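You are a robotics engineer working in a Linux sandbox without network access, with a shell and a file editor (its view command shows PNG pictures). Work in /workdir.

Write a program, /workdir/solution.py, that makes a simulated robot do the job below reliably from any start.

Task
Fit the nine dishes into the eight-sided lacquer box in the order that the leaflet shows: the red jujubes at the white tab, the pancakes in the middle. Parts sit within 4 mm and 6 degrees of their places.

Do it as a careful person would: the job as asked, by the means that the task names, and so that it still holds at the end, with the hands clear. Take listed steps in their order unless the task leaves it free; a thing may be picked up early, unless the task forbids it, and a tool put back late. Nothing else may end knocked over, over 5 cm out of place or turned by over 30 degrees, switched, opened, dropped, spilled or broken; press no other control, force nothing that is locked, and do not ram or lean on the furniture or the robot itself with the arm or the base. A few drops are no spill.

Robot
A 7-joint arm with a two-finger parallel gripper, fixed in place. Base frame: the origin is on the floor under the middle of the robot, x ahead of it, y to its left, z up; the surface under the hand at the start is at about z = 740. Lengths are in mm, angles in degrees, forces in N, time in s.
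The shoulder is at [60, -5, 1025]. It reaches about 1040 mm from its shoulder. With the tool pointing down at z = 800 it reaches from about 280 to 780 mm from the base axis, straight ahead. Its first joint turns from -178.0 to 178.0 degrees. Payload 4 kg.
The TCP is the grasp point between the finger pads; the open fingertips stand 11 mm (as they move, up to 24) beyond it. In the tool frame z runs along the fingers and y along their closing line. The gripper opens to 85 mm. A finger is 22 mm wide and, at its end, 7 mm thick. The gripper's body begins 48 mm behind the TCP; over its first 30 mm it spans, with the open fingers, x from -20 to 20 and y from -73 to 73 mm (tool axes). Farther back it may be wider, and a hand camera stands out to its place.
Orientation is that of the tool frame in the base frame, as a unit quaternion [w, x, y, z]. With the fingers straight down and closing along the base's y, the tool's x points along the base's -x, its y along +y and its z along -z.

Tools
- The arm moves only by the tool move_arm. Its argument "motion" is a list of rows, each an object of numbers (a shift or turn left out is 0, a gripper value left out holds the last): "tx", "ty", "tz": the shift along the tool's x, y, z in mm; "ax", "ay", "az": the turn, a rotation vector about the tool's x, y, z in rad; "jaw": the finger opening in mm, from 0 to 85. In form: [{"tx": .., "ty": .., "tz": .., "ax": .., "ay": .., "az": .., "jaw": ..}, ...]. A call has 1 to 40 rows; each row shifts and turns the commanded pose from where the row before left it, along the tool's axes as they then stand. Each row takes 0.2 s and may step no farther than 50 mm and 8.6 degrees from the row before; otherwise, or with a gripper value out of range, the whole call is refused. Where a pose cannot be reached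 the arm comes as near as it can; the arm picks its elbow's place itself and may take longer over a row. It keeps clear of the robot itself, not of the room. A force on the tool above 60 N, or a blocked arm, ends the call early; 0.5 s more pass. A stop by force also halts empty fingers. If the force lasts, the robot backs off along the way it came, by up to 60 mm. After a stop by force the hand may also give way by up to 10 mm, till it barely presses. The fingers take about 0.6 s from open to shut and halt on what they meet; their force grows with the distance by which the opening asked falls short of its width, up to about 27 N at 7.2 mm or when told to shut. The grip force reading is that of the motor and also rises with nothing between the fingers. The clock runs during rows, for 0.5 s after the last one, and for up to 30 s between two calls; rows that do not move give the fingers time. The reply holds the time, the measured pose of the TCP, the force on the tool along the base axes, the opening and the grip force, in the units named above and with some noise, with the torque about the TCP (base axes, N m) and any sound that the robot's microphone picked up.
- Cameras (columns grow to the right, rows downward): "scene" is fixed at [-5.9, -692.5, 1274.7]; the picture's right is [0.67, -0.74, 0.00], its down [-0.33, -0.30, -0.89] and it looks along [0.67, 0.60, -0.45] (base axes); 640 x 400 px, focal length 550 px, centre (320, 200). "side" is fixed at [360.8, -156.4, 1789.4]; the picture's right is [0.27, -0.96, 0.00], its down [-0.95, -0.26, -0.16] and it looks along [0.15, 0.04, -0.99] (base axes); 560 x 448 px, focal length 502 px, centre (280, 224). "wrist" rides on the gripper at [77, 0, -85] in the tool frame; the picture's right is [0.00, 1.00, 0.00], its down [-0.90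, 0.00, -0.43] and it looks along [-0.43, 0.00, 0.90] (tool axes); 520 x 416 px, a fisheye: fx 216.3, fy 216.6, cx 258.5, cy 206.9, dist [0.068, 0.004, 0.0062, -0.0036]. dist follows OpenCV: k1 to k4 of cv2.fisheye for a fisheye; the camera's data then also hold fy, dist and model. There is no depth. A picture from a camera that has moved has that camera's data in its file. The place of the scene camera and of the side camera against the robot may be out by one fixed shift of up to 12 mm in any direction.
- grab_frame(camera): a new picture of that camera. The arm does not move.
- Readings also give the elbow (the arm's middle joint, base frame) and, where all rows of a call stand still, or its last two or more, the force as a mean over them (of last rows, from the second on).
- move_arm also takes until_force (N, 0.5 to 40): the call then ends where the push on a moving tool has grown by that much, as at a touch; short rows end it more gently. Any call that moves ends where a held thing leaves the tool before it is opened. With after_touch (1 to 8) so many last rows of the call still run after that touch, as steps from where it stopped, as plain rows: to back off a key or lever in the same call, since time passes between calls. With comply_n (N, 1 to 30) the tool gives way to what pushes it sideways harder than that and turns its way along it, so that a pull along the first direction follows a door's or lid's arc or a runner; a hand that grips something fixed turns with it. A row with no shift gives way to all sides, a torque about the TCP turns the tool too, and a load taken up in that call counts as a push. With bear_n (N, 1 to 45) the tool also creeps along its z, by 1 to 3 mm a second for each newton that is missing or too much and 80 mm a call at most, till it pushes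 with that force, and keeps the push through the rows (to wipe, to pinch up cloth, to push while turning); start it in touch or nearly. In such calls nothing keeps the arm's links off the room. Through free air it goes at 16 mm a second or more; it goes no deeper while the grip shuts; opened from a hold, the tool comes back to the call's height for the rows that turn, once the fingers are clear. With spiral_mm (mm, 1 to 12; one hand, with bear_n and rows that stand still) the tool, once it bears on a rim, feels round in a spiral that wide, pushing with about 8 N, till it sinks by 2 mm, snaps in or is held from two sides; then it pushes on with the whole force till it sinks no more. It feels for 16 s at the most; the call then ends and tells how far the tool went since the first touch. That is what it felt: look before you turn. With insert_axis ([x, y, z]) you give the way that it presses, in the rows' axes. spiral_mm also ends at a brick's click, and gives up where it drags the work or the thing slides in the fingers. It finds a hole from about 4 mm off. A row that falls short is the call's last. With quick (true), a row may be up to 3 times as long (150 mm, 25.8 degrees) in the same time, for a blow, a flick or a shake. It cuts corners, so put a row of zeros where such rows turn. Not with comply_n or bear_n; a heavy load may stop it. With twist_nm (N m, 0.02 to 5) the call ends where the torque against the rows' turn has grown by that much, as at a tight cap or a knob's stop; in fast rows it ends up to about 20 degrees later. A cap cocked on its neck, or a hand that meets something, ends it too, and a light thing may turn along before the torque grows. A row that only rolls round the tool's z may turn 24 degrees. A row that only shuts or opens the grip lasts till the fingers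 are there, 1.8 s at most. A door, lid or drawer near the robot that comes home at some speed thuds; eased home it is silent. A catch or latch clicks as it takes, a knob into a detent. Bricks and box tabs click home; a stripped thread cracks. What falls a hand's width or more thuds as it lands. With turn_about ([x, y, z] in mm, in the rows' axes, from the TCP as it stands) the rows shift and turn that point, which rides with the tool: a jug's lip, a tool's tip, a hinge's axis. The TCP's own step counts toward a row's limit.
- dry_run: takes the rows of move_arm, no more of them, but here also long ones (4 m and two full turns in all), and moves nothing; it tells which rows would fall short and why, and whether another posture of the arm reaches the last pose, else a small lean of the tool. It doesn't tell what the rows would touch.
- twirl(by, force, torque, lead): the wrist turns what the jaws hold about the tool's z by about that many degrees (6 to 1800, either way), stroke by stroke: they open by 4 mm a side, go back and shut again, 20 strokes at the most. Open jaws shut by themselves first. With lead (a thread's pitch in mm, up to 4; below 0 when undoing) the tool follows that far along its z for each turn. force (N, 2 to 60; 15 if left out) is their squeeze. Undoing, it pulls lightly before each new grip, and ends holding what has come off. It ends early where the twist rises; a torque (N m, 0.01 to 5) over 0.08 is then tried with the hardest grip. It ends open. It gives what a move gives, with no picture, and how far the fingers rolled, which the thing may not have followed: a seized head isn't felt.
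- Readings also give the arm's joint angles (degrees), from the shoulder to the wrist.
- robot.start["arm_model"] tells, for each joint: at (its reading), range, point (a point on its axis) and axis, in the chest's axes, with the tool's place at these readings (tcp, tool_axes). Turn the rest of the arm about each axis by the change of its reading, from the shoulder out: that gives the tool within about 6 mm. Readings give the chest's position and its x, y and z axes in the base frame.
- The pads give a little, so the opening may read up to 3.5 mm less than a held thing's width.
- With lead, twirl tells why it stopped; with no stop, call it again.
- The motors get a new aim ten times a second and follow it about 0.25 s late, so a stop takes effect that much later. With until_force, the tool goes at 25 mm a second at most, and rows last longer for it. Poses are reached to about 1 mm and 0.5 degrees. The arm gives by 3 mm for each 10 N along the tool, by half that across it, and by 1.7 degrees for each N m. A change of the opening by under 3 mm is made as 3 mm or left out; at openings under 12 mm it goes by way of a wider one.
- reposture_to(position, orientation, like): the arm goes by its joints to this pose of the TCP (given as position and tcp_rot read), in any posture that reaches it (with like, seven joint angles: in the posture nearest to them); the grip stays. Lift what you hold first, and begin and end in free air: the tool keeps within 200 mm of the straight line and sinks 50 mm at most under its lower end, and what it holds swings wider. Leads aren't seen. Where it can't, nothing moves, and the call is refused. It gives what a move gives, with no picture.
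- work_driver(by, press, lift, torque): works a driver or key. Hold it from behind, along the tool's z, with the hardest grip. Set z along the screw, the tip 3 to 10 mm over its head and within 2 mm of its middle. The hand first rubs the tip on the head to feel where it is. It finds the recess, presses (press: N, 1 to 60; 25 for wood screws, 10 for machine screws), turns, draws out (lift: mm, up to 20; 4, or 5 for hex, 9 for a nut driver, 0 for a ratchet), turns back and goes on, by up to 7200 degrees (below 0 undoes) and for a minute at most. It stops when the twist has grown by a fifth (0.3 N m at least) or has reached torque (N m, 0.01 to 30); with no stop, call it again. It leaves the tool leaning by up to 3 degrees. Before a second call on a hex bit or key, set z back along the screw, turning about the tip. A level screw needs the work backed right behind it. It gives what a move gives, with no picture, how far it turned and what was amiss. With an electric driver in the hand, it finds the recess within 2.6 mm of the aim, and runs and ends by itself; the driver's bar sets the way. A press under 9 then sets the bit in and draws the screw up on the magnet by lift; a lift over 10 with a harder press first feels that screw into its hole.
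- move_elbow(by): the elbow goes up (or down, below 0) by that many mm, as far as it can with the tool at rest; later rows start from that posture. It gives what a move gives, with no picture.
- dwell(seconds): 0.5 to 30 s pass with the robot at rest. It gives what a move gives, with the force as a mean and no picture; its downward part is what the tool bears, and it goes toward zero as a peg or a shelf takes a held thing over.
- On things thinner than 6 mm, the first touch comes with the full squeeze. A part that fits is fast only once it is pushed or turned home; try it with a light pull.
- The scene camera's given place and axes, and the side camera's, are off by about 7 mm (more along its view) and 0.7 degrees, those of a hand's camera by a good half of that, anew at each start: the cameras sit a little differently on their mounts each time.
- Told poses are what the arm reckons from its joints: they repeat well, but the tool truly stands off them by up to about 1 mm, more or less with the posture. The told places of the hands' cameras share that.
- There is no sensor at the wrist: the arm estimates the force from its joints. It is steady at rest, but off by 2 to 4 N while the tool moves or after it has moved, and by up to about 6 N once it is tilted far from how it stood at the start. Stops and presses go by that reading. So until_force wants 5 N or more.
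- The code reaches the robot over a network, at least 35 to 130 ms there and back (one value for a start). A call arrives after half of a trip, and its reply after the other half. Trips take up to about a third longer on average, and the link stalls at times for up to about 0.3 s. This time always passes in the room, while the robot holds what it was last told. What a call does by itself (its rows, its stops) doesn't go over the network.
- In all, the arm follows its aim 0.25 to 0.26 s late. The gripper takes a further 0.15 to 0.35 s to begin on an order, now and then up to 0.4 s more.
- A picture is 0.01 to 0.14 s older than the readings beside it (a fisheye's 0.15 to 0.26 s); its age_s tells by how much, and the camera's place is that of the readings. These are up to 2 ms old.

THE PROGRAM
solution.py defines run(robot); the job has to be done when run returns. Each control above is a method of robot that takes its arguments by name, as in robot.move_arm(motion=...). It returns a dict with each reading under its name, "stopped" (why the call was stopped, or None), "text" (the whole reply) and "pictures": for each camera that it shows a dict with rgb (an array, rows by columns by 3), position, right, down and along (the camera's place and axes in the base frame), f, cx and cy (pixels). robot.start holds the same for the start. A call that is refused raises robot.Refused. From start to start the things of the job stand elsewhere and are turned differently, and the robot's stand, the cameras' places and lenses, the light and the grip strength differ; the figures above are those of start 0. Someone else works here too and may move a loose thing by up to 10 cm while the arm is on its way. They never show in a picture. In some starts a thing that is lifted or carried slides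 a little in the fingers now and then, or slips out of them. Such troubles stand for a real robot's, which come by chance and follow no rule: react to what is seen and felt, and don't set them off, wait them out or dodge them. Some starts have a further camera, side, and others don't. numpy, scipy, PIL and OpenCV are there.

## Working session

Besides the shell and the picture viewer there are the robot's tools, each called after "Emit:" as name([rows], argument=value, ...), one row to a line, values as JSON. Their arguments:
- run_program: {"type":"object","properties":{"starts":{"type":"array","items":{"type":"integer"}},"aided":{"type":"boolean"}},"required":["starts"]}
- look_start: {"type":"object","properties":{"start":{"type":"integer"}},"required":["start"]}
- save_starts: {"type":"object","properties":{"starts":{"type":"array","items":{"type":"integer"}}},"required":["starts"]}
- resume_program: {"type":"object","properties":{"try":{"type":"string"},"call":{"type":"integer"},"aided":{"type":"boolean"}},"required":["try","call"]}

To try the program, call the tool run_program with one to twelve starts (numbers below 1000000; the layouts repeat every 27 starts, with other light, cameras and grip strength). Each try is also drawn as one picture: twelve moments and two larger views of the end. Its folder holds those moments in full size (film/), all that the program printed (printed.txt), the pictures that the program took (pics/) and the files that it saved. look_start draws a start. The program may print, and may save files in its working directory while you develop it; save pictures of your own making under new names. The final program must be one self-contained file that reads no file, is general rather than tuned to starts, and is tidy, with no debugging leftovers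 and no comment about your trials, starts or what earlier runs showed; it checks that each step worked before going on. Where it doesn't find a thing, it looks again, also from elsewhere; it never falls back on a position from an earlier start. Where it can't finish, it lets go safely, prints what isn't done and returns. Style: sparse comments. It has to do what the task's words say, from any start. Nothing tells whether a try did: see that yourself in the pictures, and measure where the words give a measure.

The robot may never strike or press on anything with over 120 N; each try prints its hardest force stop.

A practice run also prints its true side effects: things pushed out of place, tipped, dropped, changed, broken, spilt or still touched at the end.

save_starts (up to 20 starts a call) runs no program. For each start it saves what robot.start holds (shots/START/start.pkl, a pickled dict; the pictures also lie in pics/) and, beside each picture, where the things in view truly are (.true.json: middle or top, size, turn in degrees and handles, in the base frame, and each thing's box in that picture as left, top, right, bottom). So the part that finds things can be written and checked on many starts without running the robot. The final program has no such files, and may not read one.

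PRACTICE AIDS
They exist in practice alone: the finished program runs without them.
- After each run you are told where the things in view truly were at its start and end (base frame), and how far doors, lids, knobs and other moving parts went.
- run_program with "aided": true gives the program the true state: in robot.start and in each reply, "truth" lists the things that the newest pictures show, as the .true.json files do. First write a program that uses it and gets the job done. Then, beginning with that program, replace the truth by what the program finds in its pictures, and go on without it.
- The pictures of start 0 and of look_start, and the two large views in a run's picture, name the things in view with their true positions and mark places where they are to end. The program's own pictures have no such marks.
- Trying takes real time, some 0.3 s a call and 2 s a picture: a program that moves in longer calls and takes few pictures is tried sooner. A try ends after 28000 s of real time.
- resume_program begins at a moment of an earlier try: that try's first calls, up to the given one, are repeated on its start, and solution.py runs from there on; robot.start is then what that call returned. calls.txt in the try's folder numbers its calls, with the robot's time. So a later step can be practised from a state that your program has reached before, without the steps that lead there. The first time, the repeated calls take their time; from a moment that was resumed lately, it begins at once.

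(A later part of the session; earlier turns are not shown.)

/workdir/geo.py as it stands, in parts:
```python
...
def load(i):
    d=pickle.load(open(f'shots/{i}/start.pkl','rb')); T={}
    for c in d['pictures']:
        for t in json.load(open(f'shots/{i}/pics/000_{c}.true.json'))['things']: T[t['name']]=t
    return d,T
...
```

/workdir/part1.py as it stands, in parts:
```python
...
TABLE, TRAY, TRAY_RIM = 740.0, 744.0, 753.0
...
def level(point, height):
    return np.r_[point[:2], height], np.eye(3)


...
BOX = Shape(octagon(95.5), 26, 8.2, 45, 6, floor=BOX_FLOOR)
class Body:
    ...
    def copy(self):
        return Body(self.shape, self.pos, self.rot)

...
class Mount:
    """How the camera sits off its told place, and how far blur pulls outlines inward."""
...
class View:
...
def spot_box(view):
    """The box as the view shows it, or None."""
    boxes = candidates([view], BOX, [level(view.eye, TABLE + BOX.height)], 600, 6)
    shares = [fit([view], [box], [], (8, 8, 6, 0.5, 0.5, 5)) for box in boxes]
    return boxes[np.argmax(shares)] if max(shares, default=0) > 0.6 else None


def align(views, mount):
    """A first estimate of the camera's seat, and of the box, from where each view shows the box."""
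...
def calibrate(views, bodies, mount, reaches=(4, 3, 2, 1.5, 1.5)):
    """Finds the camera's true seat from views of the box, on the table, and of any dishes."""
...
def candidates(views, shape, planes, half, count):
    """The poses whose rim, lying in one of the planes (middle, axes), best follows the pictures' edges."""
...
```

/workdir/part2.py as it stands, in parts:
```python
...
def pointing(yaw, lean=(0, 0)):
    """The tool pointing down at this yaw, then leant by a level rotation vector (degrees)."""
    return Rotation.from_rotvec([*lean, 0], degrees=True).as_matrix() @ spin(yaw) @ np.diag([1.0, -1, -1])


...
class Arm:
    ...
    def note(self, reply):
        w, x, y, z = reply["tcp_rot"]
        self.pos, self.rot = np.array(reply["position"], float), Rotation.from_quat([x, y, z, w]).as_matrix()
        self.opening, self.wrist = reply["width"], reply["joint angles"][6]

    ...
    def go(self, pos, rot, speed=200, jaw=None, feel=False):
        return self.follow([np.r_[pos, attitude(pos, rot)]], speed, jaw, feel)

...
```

View /workdir/runs/016_start17/film.png

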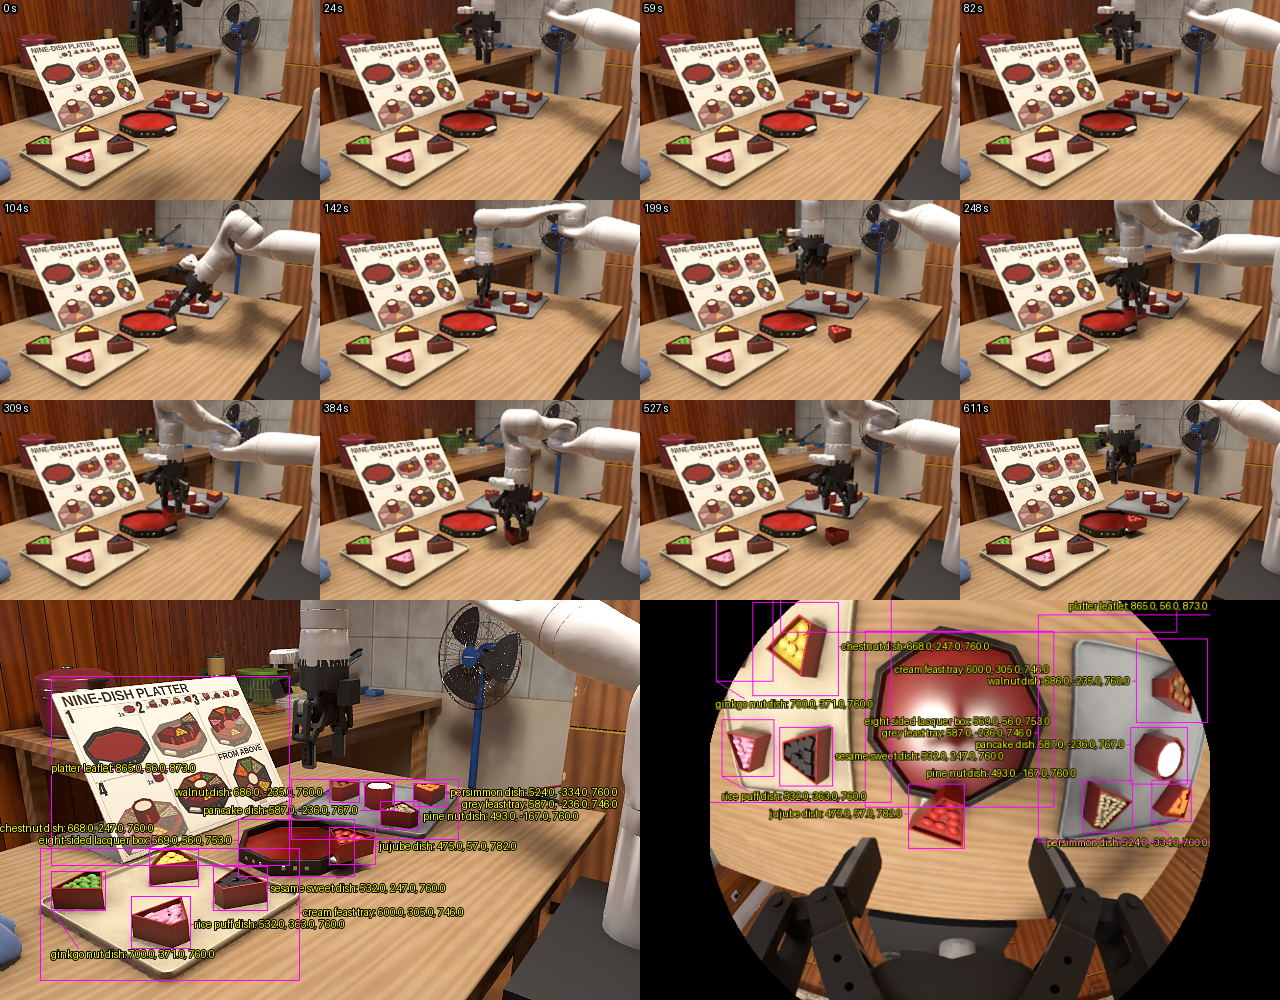

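```bash
cd /workdir; cat > jl.py <<'E'
import re,sys,glob,numpy as np
for d in sorted(sum((glob.glob(a) for a in sys.argv[1:]),[])):
    J=[];bad=[]
    for l in open(d+'/printed.txt'):
        m=re.match(r'   mv t(\d+) \[(.*?)\] err\[(.*?)\] F.* j\[(.*?)\](.*)',l)
        if m:
            e=np.array(m[3].split(),float); j=np.array(m[4].split(),float); J.append(j)
            if 'stopped' not in m[5] and (np.linalg.norm(e[:3])>2.5 or abs(e[3:]).max()>1.2): bad.append((m[1],e.tolist(),j.tolist()))
    J=np.array(J); print(d,'j3',J[:,0].min(),J[:,0].max(),'j4',J[:,1].min(),J[:,1].max(),'j7',J[:,2].min(),J[:,2].max(),len(bad),bad[:2])
E
python3 jl.py 'runs/01[0-6]_*' | cut -c1-260; python3 - <<'E'
import pickle
s=pickle.load(open('/workdir/shots/17/start.pkl','rb'))
print(s['joint angles'],s['position'],s['tcp_rot']); print(s['arm_model'])
for k in (4,15,23): s=pickle.load(open(f'/workdir/shots/{k}/start.pkl','rb')); print(s['joint angles'],s['position'],s['tcp_rot'])
E
```

```text
runs/010_start0 j3 -49.0 12.0 j4 22.0 118.0 j7 -142.0 102.0 0 []
runs/010_start13 j3 -57.0 8.0 j4 12.0 115.0 j7 -144.0 109.0 2 [('145', [0.5, -0.2, 3.1, 0.1, -0.1, -0.0], [-39.0, 42.0, 32.0]), ('260', [-1.7, 0.5, 2.4, 0.1, 0.2, 0.1], [-37.0, 114.0, 46.0])]
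runs/010_start2 j3 -31.0 40.0 j4 19.0 110.0 j7 -136.0 121.0 2 [('173', [1.3, -1.3, 2.2, -0.2, 0.3, -0.2], [-5.0, 37.0, 9.0]), ('218', [-0.3, 0.3, 2.6, 0.2, -0.1, -0.3], [14.0, 38.0, -40.0])]
runs/010_start21 j3 -22.0 55.0 j4 23.0 122.0 j7 -87.0 134.0 0 []
runs/011_start10 j3 -50.0 16.0 j4 59.0 133.0 j7 -142.0 92.0 4 [('87', [1.7, -2.0, 0.3, 0.2, -0.2, -0.3], [-5.0, 76.0, -2.0]), ('90', [1.1, -620.1, 0.1, -117.7, -0.3, 0.1], [2.0, 133.0, 92.0])]
runs/011_start11 j3 -52.0 20.0 j4 17.0 123.0 j7 -134.0 122.0 0 []
runs/011_start14 j3 -58.0 65.0 j4 18.0 116.0 j7 -143.0 143.0 2 [('112', [2.0, -2.2, 1.5, 0.5, -0.1, -0.1], [28.0, 38.0, 41.0]), ('131', [0.9, -0.6, 2.7, 0.5, -0.5, -0.0], [10.0, 87.0, 112.0])]
runs/011_start20 j3 -47.0 33.0 j4 56.0 124.0 j7 -101.0 122.0 0 []
runs/011_start22 j3 -65.0 -6.0 j4 19.0 116.0 j7 -150.0 102.0 1 [('197', [-1.1, 1.1, -2.6, 0.2, -0.2, -0.0], [-27.0, 60.0, -69.0])]
runs/011_start24 j3 -40.0 34.0 j4 30.0 117.0 j7 -124.0 126.0 1 [('187', [-1.5, 1.7, 1.1, -0.2, -0.1, 0.1], [24.0, 82.0, -34.0])]
runs/012_start11 j3 -11.0 -11.0 j4 101.0 101.0 j7 -44.0 -44.0 0 []
runs/013_start10 j3 -57.0 16.0 j4 24.0 125.0 j7 -140.0 104.0 7 [('50', [-76.3, -62.0, -17.6, -30.2, -0.4, -0.1], [-37.0, 108.0, 35.0]), ('82', [-9.1, -15.6, -4.2, -4.9, -0.2, 0.2], [-44.0, 93.0, 54.0])]
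runs/013_start20 j3 -47.0 34.0 j4 23.0 125.0 j7 -102.0 122.0 18 [('53', [-89.6, -21.9, -17.6, -15.8, -0.2, -0.2], [-18.0, 114.0, 53.0]), ('89', [-0.2, 0.0, 7.2, 0.1, 0.1, -0.1], [-22.0, 97.0, 66.0])]
runs/013_start5 j3 -25.0 33.0 j4 16.0 120.0 j7 -135.0 106.0 6 [('50', [-77.5, -116.4, -10.5, -26.8, -2.3, 0.2], [-19.0, 61.0, 75.0]), ('84', [-48.6, -13.5, -0.6, -5.8, 1.0, -1.5], [-24.0, 80.0, 82.0])]
runs/013_start7 j3 -42.0 31.0 j4 16.0 110.0 j7 -133.0 128.0 4 [('53', [-58.4, 44.4, -6.7, -9.8, -0.2, 0.1], [-21.0, 94.0, 62.0]), ('258', [168.2, 190.1, -15.5, 140.9, -0.7, -3.0], [-21.0, 24.0, 23.0])]
runs/014_start20 j3 -38.0 -5.0 j4 49.0 125.0 j7 -7.0 126.0 0 []
runs/015_start1 j3 -47.0 24.0 j4 27.0 117.0 j7 -135.0 102.0 1 [('211', [1.5, -1.4, 1.7, 0.3, -0.2, 0.3], [-37.0, 99.0, 92.0])]
runs/015_start12 j3 -14.0 61.0 j4 20.0 123.0 j7 -121.0 137.0 0 []
runs/015_start15 j3 -29.0 37.0 j4 16.0 110.0 j7 -131.0 124.0 2 [('255', [0.3, -1.6, 2.2, 0.1, 0.2, -0.3], [23.0, 46.0, -44.0]), ('287', [-2.1, 1.2, -1.2, 0.3, -0.1, 0.1], [11.0, 68.0, -5.0])]
runs/015_start16 j3 -51.0 24.0 j4 19.0 118.0 j7 -136.0 102.0 1 [('194', [-2.0, 0.3, -1.6, 0.1, -0.0, 0.2], [-8.0, 42.0, -37.0])]
runs/015_start3 j3 -37.0 39.0 j4 28.0 117.0 j7 -128.0 129.0 0 []
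runs/015_start4 j3 -30.0 30.0 j4 19.0 110.0 j7 -137.0 116.0 0 []
runs/015_start6 j3 -16.0 57.0 j4 27.0 116.0 j7 -122.0 138.0 0 []
runs/015_start9 j3 0.0 67.0 j4 23.0 124.0 j7 -113.0 143.0 1 [('191', [1.5, -1.4, -1.6, 0.1, -0.0, -0.2], [1.0, 98.0, 120.0])]
runs/016_start17 j3 -129.0 19.0 j4 65.0 145.0 j7 27.0 176.0 240 [('12', [16.6, -13.3, 10.8, 8.5, 3.0, 8.4], [13.0, 145.0, 168.0]), ('24', [-77.6, -18.1, 53.1, -93.5, 0.2, -0.2], [-117.0, 83.0, 175.0])]
runs/016_start18 j3 -60.0 7.0 j4 19.0 122.0 j7 -147.0 110.0 2 [('65', [2.6, 0.9, 0.1, 0.5, -0.2, -0.1], [-33.0, 68.0, -3.0]), ('314', [-1.1, -0.0, -2.9, -0.1, 0.4, 0.1], [-24.0, 79.0, -21.0])]
runs/016_start19 j3 -46.0 36.0 j4 16.0 124.0 j7 -167.0 113.0 0 []
runs/016_start23 j3 -48.0 22.0 j4 15.0 110.0 j7 -139.0 127.0 1 [('262', [-0.2, 0.0, -2.5, -0.3, -0.3, 0.3], [-19.0, 65.0, -8.0])]
runs/016_start25 j3 -16.0 64.0 j4 33.0 125.0 j7 -114.0 140.0 1 [('237', [-2.2, -0.7, 1.3, 0.3, 0.1, 0.1], [16.0, 80.0, -2.0])]
runs/016_start26 j3 6.0 73.0 j4 19.0 122.0 j7 -105.0 147.0 0 []
runs/016_start47 j3 5.0 75.0 j4 26.0 126.0 j7 -108.0 146.0 2 [('39', [-1.4, -0.6, -2.0, -0.1, 0.4, 0.3], [41.0, 72.0, 41.0]), ('208', [0.9, -0.5, 2.3, -0.1, 0.1, -0.0], [49.0, 72.0, -29.0])]
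runs/016_start8 j3 -45.0 27.0 j4 13.0 119.0 j7 -138.0 124.0 2 [('20', [1.4, -0.1, 2.1, 0.1, -0.1, 0.1], [0.0, 61.0, 0.0]), ('200', [-2.2, 2.3, -1.1, -0.4, 0.0, -0.3], [-45.0, 91.0, 95.0])]
[35.2, 15.5, -9.0, 89.6, 2.5, 75.0, 135.7] [366.6, 277.8, 1040.7] [0.001, -0.001, 1.0, 0.001]
{'at': [35.19, 15.46, -8.96, 89.63, 2.45, 74.98, 135.66], 'range': [[-175.0, 175.0], [-126.0, 126.0], [-175.0, 175.0], [2.0, 145.0], [-175.0, 175.0], [-117.0, 117.0], [-175.0, 175.0]], 'point': [[60.0, 0.0, -128.4], [63.1, -4.4, 0.0], [112.6, 22.7, 202.8], [154.0, 59.6, 405.8], [293.4, 205.3, 352.4], [366.3, 277.1, 325.2], [366.4, 277.5, 157.7]], 'axis': [[0.0, 0.0, 1.0], [-0.5763, 0.8173, 0.0], [-0.2179, -0.1536, -0.9638], [-0.6919, 0.7208, 0.0415], [-0.6897, -0.6768, 0.2572], [-0.7004, 0.7138, 0.0002], [-0.0014, -0.0016, 1.0]], 'slides': [False, False, False, False, False, False, False], 'tcp': [366.6, 277.7, 15.7], 'tool_axes': [[-1.0, -0.002, -0.0014], [-0.002, 1.0, 0.0016], [0.0014, 0.0016, -1.0]]}
[-10.9, 28.0, 29.9, 80.6, -14.0, 75.1, -138.5] [487.4, -240.1, 1003.1] [0.0, 0.0, 1.0, 0.0]
[11.6, 30.8, 43.0, 84.8, -21.4, 72.9, -146.3] [529.1, -123.6, 979.9] [0.0, 0.0, 1.0, 0.0]
[-35.3, 15.1, 9.0, 96.1, -2.5, 69.0, -135.1] [359.9, -271.2, 1008.7] [0.001, 0.0, 1.0, -0.001]
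```

```bash
cd /workdir; grep -n grab_frame runs/016_start17/calls.txt | head -9; cat > x2.py <<'E'

def run(robot):
    arm = Arm(robot)
    def show(tag, r): print(tag, r['time_s'], r['position'], np.round(r['joint angles']).tolist(), r['elbow'], r['stopped'], r['text'][:0]); arm.note(r)
    show('start', robot.start)
    show('elbow', robot.move_elbow(by=200))
    pos = np.array([450., 0, 1050]); arm.go(pos, arm.rot)
    x, y, z, w = Rotation.from_matrix(pointing(0)).as_quat()
    r = robot.reposture_to(position=pos.tolist(), orientation=[w, x, y, z], like=[0, 15, 0, 90, 0, 75, 0]); show('rep', r); print(r['text'])
    for p, yaw in (((650, -200, 850), 120), ((560, 50, 850), 90), ((650, 300, 850), -110), ((560, 50, 850), 140), ((650, -200, 850), -20)):
        arm.go(np.array(p, float), pointing(yaw)); show('go', robot.dwell(seconds=0.5))
    for k in range(2):
        r = robot.move_elbow(by=100); show('elbow', r); print(r['text'])
    for p, yaw in (((650, -200, 850), 120), ((560, 50, 850), 90)):
        arm.go(np.array(p, float), pointing(yaw)); show('go', robot.dwell(seconds=0.5))
    r = robot.move_elbow(by=100); show('elbow', r)
E
cat part1.py part2.py x2.py > solution.py
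```

```text
2:2 3.1 s grab_frame
4:4 5.5 s grab_frame
6:6 7.9 s grab_frame
8:8 11.6 s grab_frame
11:11 15.8 s grab_frame
13:13 18.2 s grab_frame
15:15 21.9 s grab_frame
17:17 24.4 s grab_frame
19:19 25.2 s grab_frame
```

Emit:
resume_program(try="016_start17", call=15)

```text
start 17: the program ran to its end; ended at 80 s after 20 calls; force stops 0; side effects: none; picture: runs/017_start17/film.png
truly, at the start (base frame, mm): eight-sided lacquer box middle [569.0, 56.0, 753.0], turned -98.0 degrees; jujube dish middle [650.0, -138.0, 760.0], turned -159.0 degrees; chestnut dish middle [668.0, 247.0, 760.0], turned -125.0 degrees; sesame sweet dish middle [532.0, 247.0, 760.0], turned -10.0 degrees; pine nut dish middle [493.0, -167.0, 760.0], turned 81.0 degrees; ginkgo nut dish middle [700.0, 371.0, 760.0], turned -145.0 degrees; persimmon dish middle [524.0, -334.0, 760.0], turned -89.0 degrees; walnut dish middle [686.0, -235.0, 760.0], turned 18.0 degrees; rice puff dish middle [532.0, 363.0, 760.0], turned 80.0 degrees; pancake dish middle [587.0, -236.0, 767.0], turned -69.0 degrees; cream feast tray middle [600.0, 305.0, 746.0], turned -90.0 degrees
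truly, at the end (base frame, mm): eight-sided lacquer box middle [569.0, 56.0, 753.0], turned -98.0 degrees; jujube dish middle [650.0, -138.0, 760.0], turned -159.0 degrees; chestnut dish middle [668.0, 247.0, 760.0], turned -125.0 degrees; sesame sweet dish middle [532.0, 247.0, 760.0], turned -10.0 degrees; pine nut dish middle [493.0, -167.0, 760.0], turned 81.0 degrees; ginkgo nut dish middle [700.0, 371.0, 760.0], turned -145.0 degrees; persimmon dish middle [524.0, -334.0, 760.0], turned -89.0 degrees; walnut dish middle [686.0, -235.0, 760.0], turned 18.0 degrees; rice puff dish middle [532.0, 363.0, 760.0], turned 80.0 degrees; pancake dish middle [587.0, -236.0, 767.0], turned -69.0 degrees; cream feast tray middle [600.0, 305.0, 746.0], turned -90.0 degrees; platter leaflet middle [865.0, 56.0, 873.0], turned -90.0 degrees; grey feast tray middle [587.0, -236.0, 746.0], turned -79.0 degrees
 88.0, -159.0, -73.0, 160.0] [223.0, -106.9, 1397.9] None 
elbow 23.6 [505.2, -0.2, 1000.3] [-16.0, 23.0, -22.0, 89.0, -171.0, -70.0, 172.0] [213.1, -49.2, 1414.0] None 
rep 36.7 [450.4, 0.2, 1049.9] [-1.0, 12.0, -1.0, 93.0, 0.0, 76.0, 0.0] [145.0, -7.0, 1436.9] None 
time_s: 36.7
position: [450.4, 0.2, 1049.9]
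tcp_rot: [-0.001, 1.0, 0.001, 0.002]
wrist_force: [-0.9, -0.2, 0.8]
torque: [-0.07, -0.12, 0.01]
width: 85.3
grasp_force: 0.1
joint angles: [-0.9, 11.6, -0.8, 92.7, 0.1, 75.5, 0.2]
elbow: [145.0, -7.0, 1436.9]
chest position: [0.1, 0.0, 1024.8]
chest axes: [[1.0, 0.0, 0.0], [0.0, 1.0, 0.0], [0.0, 0.0, 1.0]]
go 41.9 [648.5, -200.8, 849.8] [-28.0, 54.0, -21.0, 60.0, 19.0, 69.0, 128.0] [358.1, -164.0, 1271.8] None 
go 45.3 [559.6, 49.7, 850.2] [-4.0, 39.0, -15.0, 90.0, 12.0, 52.0, 75.0] [322.9, -22.9, 1351.9] None 
go 52.7 [649.5, 300.1, 850.5] [39.0, 61.0, 35.0, 48.0, -30.0, 78.0, -123.0] [350.9, 226.0, 1227.8] None 
go 61.5 [559.8, 50.2, 850.7] [-11.0, 41.0, -27.0, 91.0, 22.0, 54.0, 116.0] [328.0, -57.1, 1344.1] None 
go 67.8 [650.8, -200.0, 849.1] [-13.0, 53.0, 14.0, 60.0, -12.0, 68.0, 6.0] [386.9, -79.9, 1278.1] None 
elbow 68.7 [650.7, -200.0, 849.0] [-13.0, 53.0, 14.0, 60.0, -12.0, 68.0, 6.0] [386.9, -79.9, 1278.1] None 
time_s: 68.7
position: [650.7, -200.0, 849.0]
tcp_rot: [-0.001, 0.985, -0.17, -0.001]
wrist_force: [-0.9, -0.8, 3.9]
torque: [0.03, -0.23, 0.06]
width: 85.3
grasp_force: 0.1
joint angles: [-12.9, 52.8, 13.8, 60.5, -12.0, 68.1, 6.3]
elbow: [386.9, -79.9, 1278.1]
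out of reach, approached as far as the arm can: row 1
chest position: [0.1, 0.0, 1024.8]
chest axes: [[1.0, 0.0, 0.0], [0.0, 1.0, 0.0], [0.0, 0.0, 1.0]]
elbow 69.5 [650.7, -200.0, 849.0] [-13.0, 53.0, 14.0, 60.0, -12.0, 68.0, 6.0] [386.9, -79.9, 1278.1] None 
time_s: 69.5
position: [650.7, -200.0, 849.0]
tcp_rot: [-0.001, 0.985, -0.17, -0.001]
wrist_force: [-0.9, -0.8, 3.9]
torque: [0.03, -0.24, 0.06]
width: 85.3
grasp_force: 0.1
joint angles: [-12.9, 52.8, 13.8, 60.5, -12.0, 68.1, 6.3]
elbow: [386.9, -79.9, 1278.1]
out of reach, approached as far as the arm can: row 1
chest position: [0.1, 0.0, 1024.8]
chest axes: [[1.0, 0.0, 0.0], [0.0, 1.0, 0.0], [0.0, 0.0, 1.0]]
go 75.3 [650.6, -200.3, 850.9] [-27.0, 54.0, -19.0, 60.0, 16.0, 69.0, 129.0] [360.9, -157.9, 1273.0] None 
go 78.7 [559.8, 49.9, 850.0] [-1.0, 39.0, -11.0, 91.0, 9.0, 52.0, 77.0] [321.0, -11.0, 1354.0] None 
elbow 79.6 [559.8, 49.9, 850.1] [-1.0, 39.0, -11.0, 91.0, 9.0, 52.0, 77.0] [321.0, -11.0, 1354.0] None
```

```bash
cd /workdir; cat dv.py mont.py; sed -n 1,60p runs/016_start17/printed.txt | cut -c1-100; grep -h "  cal\|PREP" runs/01[56]_*/printed.txt | cut -c1-110
```

```text
from dev import *
def loadv(d,n):
    r=pickle.load(open(f'{d}/v_{n:03d}.pkl','rb')); m=Mount(); m.offset,m.bleed=r['mount']
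    return View(r['cam'],r['pos'],r['rot'],r['opening'],m),r
def bodies_of(r):
    B={k:Body(DRUM if k=='pancake' else WEDGE,*p) for k,p in r['dishes'].items()}
    if r['box']: B['box']=Body(BOX,*r['box'])
    return B
import cv2, numpy as np, sys
def mont(files, cols, out, scale=1.0, labels=None):
    ims=[cv2.imread(f) if isinstance(f,str) else f for f in files]
    ims=[cv2.resize(i,None,fx=scale,fy=scale,interpolation=cv2.INTER_AREA if scale<1 else cv2.INTER_CUBIC) for i in ims]
    h=max(i.shape[0] for i in ims); w=max(i.shape[1] for i in ims)
    rows=(len(ims)+cols-1)//cols
    M=np.zeros((rows*h,cols*w,3),np.uint8)
    for k,i in enumerate(ims):
        r,c=divmod(k,cols); M[r*h:r*h+i.shape[0],c*w:c*w+i.shape[1]]=i
        if labels: cv2.putText(M,str(labels[k]),(c*w+4,r*h+18),cv2.FONT_HERSHEY_SIMPLEX,0.6,(0,255,0),2)
    cv2.imwrite(out,M)
     fit 0.92 [572.8  51.1 745.7] y37.4 t0.4
     fit 0.92 [572.4  51.6 746.4] y37.4 t0.3
     fit 0.16 [547.7 306.4 729.9] y32.8 t0.1
     fit 0.17 [ 532.6 -180.6  742.1] y-1.1 t0.3
     fit 0.30 [641.3 277.4 741.9] y12.1 t0.2
     fit 0.21 [590.9 785.2 742.1] y25.1 t0.1
   mv t3 [618.3  20.1 916.  145.7   0.   -0. ] err[-0.4 -0.4 -1.   0.2 -0.  -0.1] F[ 1.5 -1.1  0.8] 
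   look 1
   mv t6 [578.3  -3.6 846.   95.7   0.   -0. ] err[ 0.4  1.2  0.2 -0.3  0.1  0.2] F[ 1.2 -0.5  3.5] 
   look 2
   mv t8 [541.8 -29.9 865.5  50.7  19.9   2. ] err[-0.1 -0.5  0.4  0.3 -0.2  0.3] F[ 1.1 -0.7  1.1] 
   look 3
   mv t12 [458.1  39.7 808.9   5.7   4.3 -42.8] err[ 16.6 -13.3  10.8   8.5   3.    8.4] F[ 1.6 -3.1
   look 4
   mv t13 [474.7  26.4 840.   14.2   7.2 -34.4] err[-0.3 -0.5 -0.1  0.  -0.   0.1] F[-0.7 -1.1  0.2]
   mv t16 [530.3  86.  846.  -39.3   0.   -0. ] err[ 0.1  1.  -0.1 -0.2  0.1 -0. ] F[-0.2 -2.3  1.2]
   look 5
   mv t18 [563.6 143.4 860.  -84.3 -19.9  -2. ] err[-0.4 -0.3  0.2  0.2 -0.1 -0.1] F[ 0.9 -2.6  1.7]
   look 6
     fit 1.00 [572.   55.7 747.3] y37.4 t0.0
     fit 0.12 [ 520.9 -186.6  733.4] y28.6 t0.2
     fit 0.26 [879.7  34.5 738.9] y21.9 t0.1
     fit 0.27 [ 535.3 -237.   744.6] y14.7 t0.4
     fit 0.28 [897.3  69.8 733.1] y21.8 t0.2
     fit 0.16 [ 612.7 -158.7  742.8] y34.4 t0.1
     fit 0.46 [577.   55.8 741.8] y37.0 t0.2
     fit 0.28 [889.5  64.  734.6] y-0.1 t0.2
     fit 0.17 [ 612.9 -159.5  747.4] y33.0 t0.2
     fit 0.26 [ 829.1 -142.7  743.2] y21.6 t0.1
     fit 0.15 [653.9  20.  742.7] y45.1 t0.2
     fit 0.21 [ 772.3 -139.6  749.1] y31.1 t0.1
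     fit 0.54 [580.5  63.  741.4] y37.5 t0.4
     fit 0.23 [586.4 250.5 735.3] y13.4 t0.2
     fit 0.30 [564.6 285.  744.9] y0.1 t0.1
     fit 0.22 [122.6 124.1 746.9] y32.9 t0.2
     fit 0.17 [ 609.7 -168.6  744.7] y-2.9 t0.1
     fit 0.22 [111.  131.  742.2] y30.0 t0.1
     fit 0.46 [574.9  55.8 742.9] y38.5 t1.0
     fit 0.13 [ 614.4 -173.3  741.1] y39.7 t0.1
     fit 0.35 [637.  317.2 736.4] y35.8 t0.3
     fit 0.15 [624.  259.5 737.4] y25.8 t0.3
     fit 0.16 [604.7 260.3 745.4] y23.8 t0.1
     fit 0.19 [647.7 238.  743.6] y40.2 t0.2
     fit 0.48 [581.9  59.6 741.6] y37.3 t0.1
     fit 0.24 [608.4 263.4 738.2] y26.9 t0.2
     fit 0.11 [646.1 247.3 747.3] y25.3 t0.1
     fit 0.05 [545.6  15.9 739.6] y16.5 t0.0
     fit 0.19 [637.2 307.  743.1] y1.0 t0.1
     fit 0.12 [539.  264.  737.7] y33.5 t0.1
     fit 0.53 [584.   52.2 741.7] y37.5 t0.3
     fit 0.20 [900.1  55.  739.7] y12.4 t0.0
     fit 0.26 [860.6 206.6 736.5] y9.8 t0.1
     fit 0.29 [823.3 219.7 736.9] y8.3 t0.2
     fit 0.21 [850.7  43.5 739.2] y15.3 t0.0
     fit 0.20 [852.   95.7 735.5] y40.2 t0.1
   mv t22 [ 505.    0. 1000.    0.    0.   -0.] err[ 0.  -0.   0.1 -0.1  0.1 -0. ] F[ 1.3 -1.3  1.1]
   look 7
     fit 0.85 [580.7  59.2 746.7] y37.3 t0.2
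     fit 0.29 [559.3  90.8 738.7] y-1.3 t0.1
     fit 0.12 [ 552.8 -202.8  743.1] y32.6 t0.0
  cal 0.97
  cal 0.86
PREP [-1.9  2.3 -0.2] [0.21, -0.09, -0.16] 0.23 box [633.9 117.7 740. ] y-88.8 t0.0 wood [4.95, 0.19, 0.29]
  cal 0.99
  cal 0.88
PREP [ 0.9 -0.5 -1.5] [-0.32, 0.25, -0.37] 0.19 box [610.8  93.2 740. ] y-93.9 t0.0 wood [5.04, 0.29, 0.38]
  cal 0.99
  cal 0.87
PREP [ 4.3  0.4 -6.5] [0.21, -0.31, -0.24] 0.22 box [ 544.7 -388.2  740. ] y-133.5 t0.0 wood [5.15, 0.17, 0.27
  cal 0.96
  cal 0.86
PREP [ 0.7  3.3 -5.5] [0.19, -0.07, -0.05] 0.25 box [639.   38.5 740. ] y-95.9 t0.0 wood [4.96, 0.18, 0.26]
  cal 0.98
  cal 0.89
PREP [ 0.7  2.3 -3.1] [0.09, -0.45, 0.17] 0.18 box [637.4 112.5 740. ] y-88.3 t0.0 wood [5.07, 0.23, 0.33]
  cal 0.97
  cal 0.86
PREP [2.7 3.  0. ] [0.26, 0.23, 0.28] 0.26 box [ 522.4 -447.4  740. ] y-143.1 t0.0 wood [5.0, 0.21, 0.29]
  cal 0.95
  cal 0.84
PREP [-1.8  1.8  2.5] [-0.04, -0.04, 0.46] 0.37 box [652.8  47.7 740. ] y-94.6 t0.0 wood [5.04, 0.2, 0.29]
  cal 0.98
  cal 0.87
PREP [-6.1 -3.9 -3.1] [-0.09, -0.16, -0.06] 0.18 box [603.7  72.6 740. ] y-89.8 t0.0 wood [4.93, 0.23, 0.36]
  cal 0.61
  cal 0.36
  cal 0.63
  cal 0.96
  cal 0.86
PREP [ 1.7 -0.7  8.3] [-0.18, 0.26, 0.07] 0.29 box [577.   54.6 740. ] y-97.6 t0.0 wood [5.08, 0.23, 0.3]
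  cal 0.94
  cal 0.82
PREP [-4.8 -0.5 -4. ] [0.02, 0.13, -0.48] 0.39 box [601.9  95.1 740. ] y-91.6 t0.0 wood [5.04, 0.22, 0.29]
  cal 0.98
  cal 0.88
PREP [-0.1  3.1 -6.8] [-0.12, 0.14, 0.46] 0.15 box [610.9   9.6 740. ] y-88.9 t0.0 wood [4.82, 0.26, 0.37]
  cal 0.97
  cal 0.88
PREP [ 0.8  1.4 -0.4] [0.04, 0.16, -0.16] 0.2 box [ 426.1 -501.   740. ] y-136.3 t0.0 wood [5.09, 0.2, 0.28]
  cal 0.98
  cal 0.87
PREP [-3.8 -2.   1.6] [-0.48, 0.01, -0.13] 0.24 box [609.   -2.1 740. ] y-96.7 t0.0 wood [4.85, 0.2, 0.27]
  cal 0.99
  cal 0.89
PREP [ 1.6 -4.8 -4.7] [0.14, -0.16, 0.32] 0.16 box [618.2 -10.3 740. ] y-93.6 t0.0 wood [4.94, 0.25, 0.35]
  cal 0.98
  cal 0.88
PREP [0.4 3.3 6.5] [-0.15, -0.46, 0.07] 0.17 box [603.   55.5 740. ] y-91.7 t0.0 wood [5.03, 0.22, 0.35]
  cal 0.97
  cal 0.86
PREP [-1.8  4.1 -0.5] [0.06, -0.08, 0.22] 0.22 box [638.6  26.  740. ] y-91.8 t0.0 wood [4.9, 0.24, 0.37]
```

```bash
cd /workdir; cat dev.py | head -30; python3 - <<'E'
s=open('part1.py').read()
def rep(a,b):
    global s
    assert s.count(a)==1,(a,s.count(a))
    s=s.replace(a,b)
rep('''    boxes = candidates([view], BOX, [level(view.eye, TABLE + BOX.height)], 600, 6)
''','''    boxes = candidates([view], BOX, [level(view.eye, TABLE + BOX.height + z) for z in range(-15, 16, 5)], 600, 14)
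''')
open('part1.py','w').write(s)
E
cat > t12.py <<'E'
import glob,sys,time,pickle,numpy as np
from part1 import *
rng=np.random.default_rng(int(sys.argv[1]))
for d in sorted(glob.glob('runs/01[0156]_*'))[int(sys.argv[1])%2::2]:
    R=[pickle.load(open(f'{d}/v_{n:03d}.pkl','rb')) for n in range(1,7)]
    out=[]
    ref=None
    for trial in range(3):
        m=Mount(); t=time.time()
        extra=np.r_[rng.normal(0,1,3)*(3,3,5),rng.normal(0,.005,3)]*(trial>0)
        V=[]
        for r in R:
            c=dict(r['cam']); T=np.array([c[k] for k in ('right','down','along')]).T
            c['position']=np.array(c['position'])+T@extra[:3]; T=T@Rotation.from_rotvec(extra[3:]).as_matrix(); c['right'],c['down'],c['along']=T.T
            V.append(View(c,r['pos'],r['rot'],r['opening'],m))
        n=sum(spot_box(v) is not None for v in V); t=time.time()-t
        b=align(V,m); sc=calibrate(V,[b],m) if b else 0
        if trial==0: ref=m.offset.copy()
        out.append(f"n{n} {sc:.2f} {np.round(m.offset[:3]).astype(int)} e{np.linalg.norm((m.offset+extra-ref)[:3]):.1f}")
    print(d[5:],*out,f'{t:.1f}s',sep=' | ',flush=True)
E
OMP_NUM_THREADS=1 python3 t12.py 0 > o1.txt & OMP_NUM_THREADS=1 python3 t12.py 1 > o2.txt; wait; cat o1.txt o2.txt
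```

```text
import pickle,glob,sys,time
from mont import mont
exec(open('part1.py').read())
def qR(q): return Rotation.from_quat([q[1],q[2],q[3],q[0]]).as_matrix()
def recs(d):
    return [pickle.load(open(f,'rb')) for f in sorted(glob.glob(d+'/rec_*.pkl'))]
def mkview(r,m):
    s=r['state']; return View(r['cam'],np.array(s['position']),qR(s['tcp_rot']),s['width'],m)
def tbodies(T):
    out={}
    for n in FOODS:
        t=T.get(n+' dish')
        if t:
            sh=DRUM if n=='pancake' else WEDGE
            out[n]=Body(sh,[*t['centre'][:2],t['centre'][2]-sh.height/2],spin(t['yaw']))
    t=T['eight-sided lacquer box']; a=np.radians(t['yaw'])
    out['box']=Body(BOX,[*(np.array(t['centre'][:2])+8*np.array([-np.sin(a),np.cos(a)])),740],spin(t['yaw']))
    return out
def draw(v,B,S=2,crop=None,gam=.7):
    im=np.ascontiguousarray((255*(v.rgb[...,::-1]/255)**gam).astype(np.uint8))
    im=cv2.resize(im,None,fx=S,fy=S,interpolation=cv2.INTER_CUBIC)
    mk=cv2.resize(v.mask,None,fx=S,fy=S,interpolation=cv2.INTER_NEAREST)
    cv2.drawContours(im,cv2.findContours(mk,cv2.RETR_LIST,cv2.CHAIN_APPROX_NONE)[0],-1,(255,128,0),1)
    B=list(B)
    for b in B:
        f=outline(v,b,[o for o in B if o is not b])
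        if f is None: continue
        for k,p,n in zip(f[1],f[2],f[3]):
            q=(p+.5)*S-.5
            cv2.circle(im,(int(q[0]*16),int(q[1]*16)),14,[(0,255,0),(0,255,0),(0,255,0),(255,255,0),(255,255,0),(255,0,255)][k],-1,cv2.LINE_AA,4)
010_start0 | n6 0.98 [ 0  2 -2] e0.0 | n6 0.98 [-4 -1  1] e0.1 | n6 0.98 [7 2 4] e0.1 | 1.1s
010_start2 | n6 0.97 [3 1 1] e0.0 | n6 0.97 [0 1 4] e0.1 | n6 0.97 [6 2 1] e0.0 | 1.1s
011_start10 | n6 0.96 [-4  2  3] e0.0 | n6 0.96 [-8  0  1] e0.2 | n6 0.96 [-9 -2  1] e0.1 | 1.2s
011_start14 | n6 0.98 [-4 -3  1] e0.0 | n6 0.98 [-3  1 -8] e0.0 | n6 0.98 [-9 -7 -2] e0.1 | 1.1s
011_start22 | n6 0.97 [ 0 -1  6] e0.0 | n6 0.97 [ 0 -7  5] e0.1 | n6 0.97 [ 4 -3  3] e0.1 | 1.1s
015_start1 | n6 0.97 [-3  2  0] e0.0 | n6 0.97 [-3  3  6] e0.1 | n6 0.97 [-2  5 -5] e0.1 | 1.2s
015_start15 | n6 0.99 [ 5  1 -6] e0.0 | n6 0.99 [  3   3 -14] e0.0 | n6 0.99 [ 2 -2 -7] e0.2 | 1.1s
015_start3 | n6 0.98 [ 1  2 -4] e0.0 | n6 0.98 [-1 -2 -3] e0.1 | n6 0.98 [ 8 -2 -5] e0.0 | 1.1s
015_start6 | n6 0.95 [-2  1  2] e0.0 | n6 0.95 [-1  1  6] e0.1 | n6 0.95 [-3  1  8] e0.3 | 1.2s
016_start17 | n6 0.98 [1 0 9] e0.0 | n6 0.98 [-4 -3  3] e0.1 | n6 0.98 [ 0  1 16] e0.3 | 1.1s
016_start19 | n6 0.98 [-1  2 -7] e0.0 | n6 0.98 [ 1 -2 -9] e0.1 | n6 0.98 [-4  3 -6] e0.1 | 1.1s
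016_start25 | n6 0.98 [-3 -2  1] e0.0 | n6 0.98 [-6 -1  1] e0.0 | n6 0.98 [-4 -9  5] e0.1 | 1.1s
016_start47 | n6 0.98 [0 3 6] e0.0 | n6 0.98 [1 1 9] e0.2 | n6 0.98 [ 1  6 10] e0.2 | 1.1s
010_start13 | n6 0.96 [ 2 -2  6] e0.0 | n6 0.96 [ 4 -4  4] e0.0 | n6 0.96 [ 4 -1  8] e0.1 | 1.1s
010_start21 | n6 0.99 [ 1  0 -5] e0.0 | n6 0.99 [ 9  5 -4] e0.0 | n6 0.99 [-6  3 -3] e0.1 | 1.1s
011_start11 | n6 0.97 [-2 -1  3] e0.0 | n6 0.97 [-2  2  4] e0.0 | n6 0.97 [-4 -4  2] e0.1 | 1.2s
011_start20 | n6 0.97 [ 2  0 -6] e0.0 | n6 0.97 [ 1 -1 -1] e0.1 | n6 0.97 [ 1 -2  2] e0.1 | 1.1s
011_start24 | n6 0.98 [ 3  2 -2] e0.0 | n6 0.98 [ 3  3 -6] e0.1 | n6 0.98 [0 0 1] e0.0 | 1.1s
015_start12 | n6 0.99 [ 1 -1 -2] e0.0 | n6 0.99 [ 1 -1  6] e0.0 | n6 0.99 [ 2 -3 -8] e0.1 | 1.1s
015_start16 | n6 0.96 [ 1  4 -5] e0.0 | n6 0.96 [ 1  4 -2] e0.1 | n6 0.96 [-4  8  7] e0.3 | 1.1s
015_start4 | n6 0.97 [2 3 0] e0.0 | n6 0.97 [3 2 1] e0.1 | n6 0.97 [2 7 5] e0.1 | 1.2s
015_start9 | n6 0.98 [-7 -4 -3] e0.0 | n6 0.98 [-10  -2   2] e0.0 | n6 0.98 [-4 -4  7] e0.1 | 1.2s
016_start18 | n6 0.94 [-5 -1 -4] e0.0 | n6 0.94 [-4  0 -4] e0.0 | n6 0.94 [-1 -3 -1] e0.1 | 1.1s
016_start23 | n6 0.97 [0 3 0] e0.0 | n6 0.97 [2 2 8] e0.1 | n6 0.97 [-3 11  0] e0.1 | 1.1s
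016_start26 | n6 0.99 [ 1 -5 -5] e0.0 | n6 0.99 [ 3 -4  2] e0.2 | n6 0.99 [ 0 -3 -4] e0.1 | 1.1s
016_start8 | n6 0.97 [-2  4 -1] e0.0 | n6 0.97 [-1  4  3] e0.1 | n6 0.97 [ 1  6 -2] e0.0 | 1.1s
```

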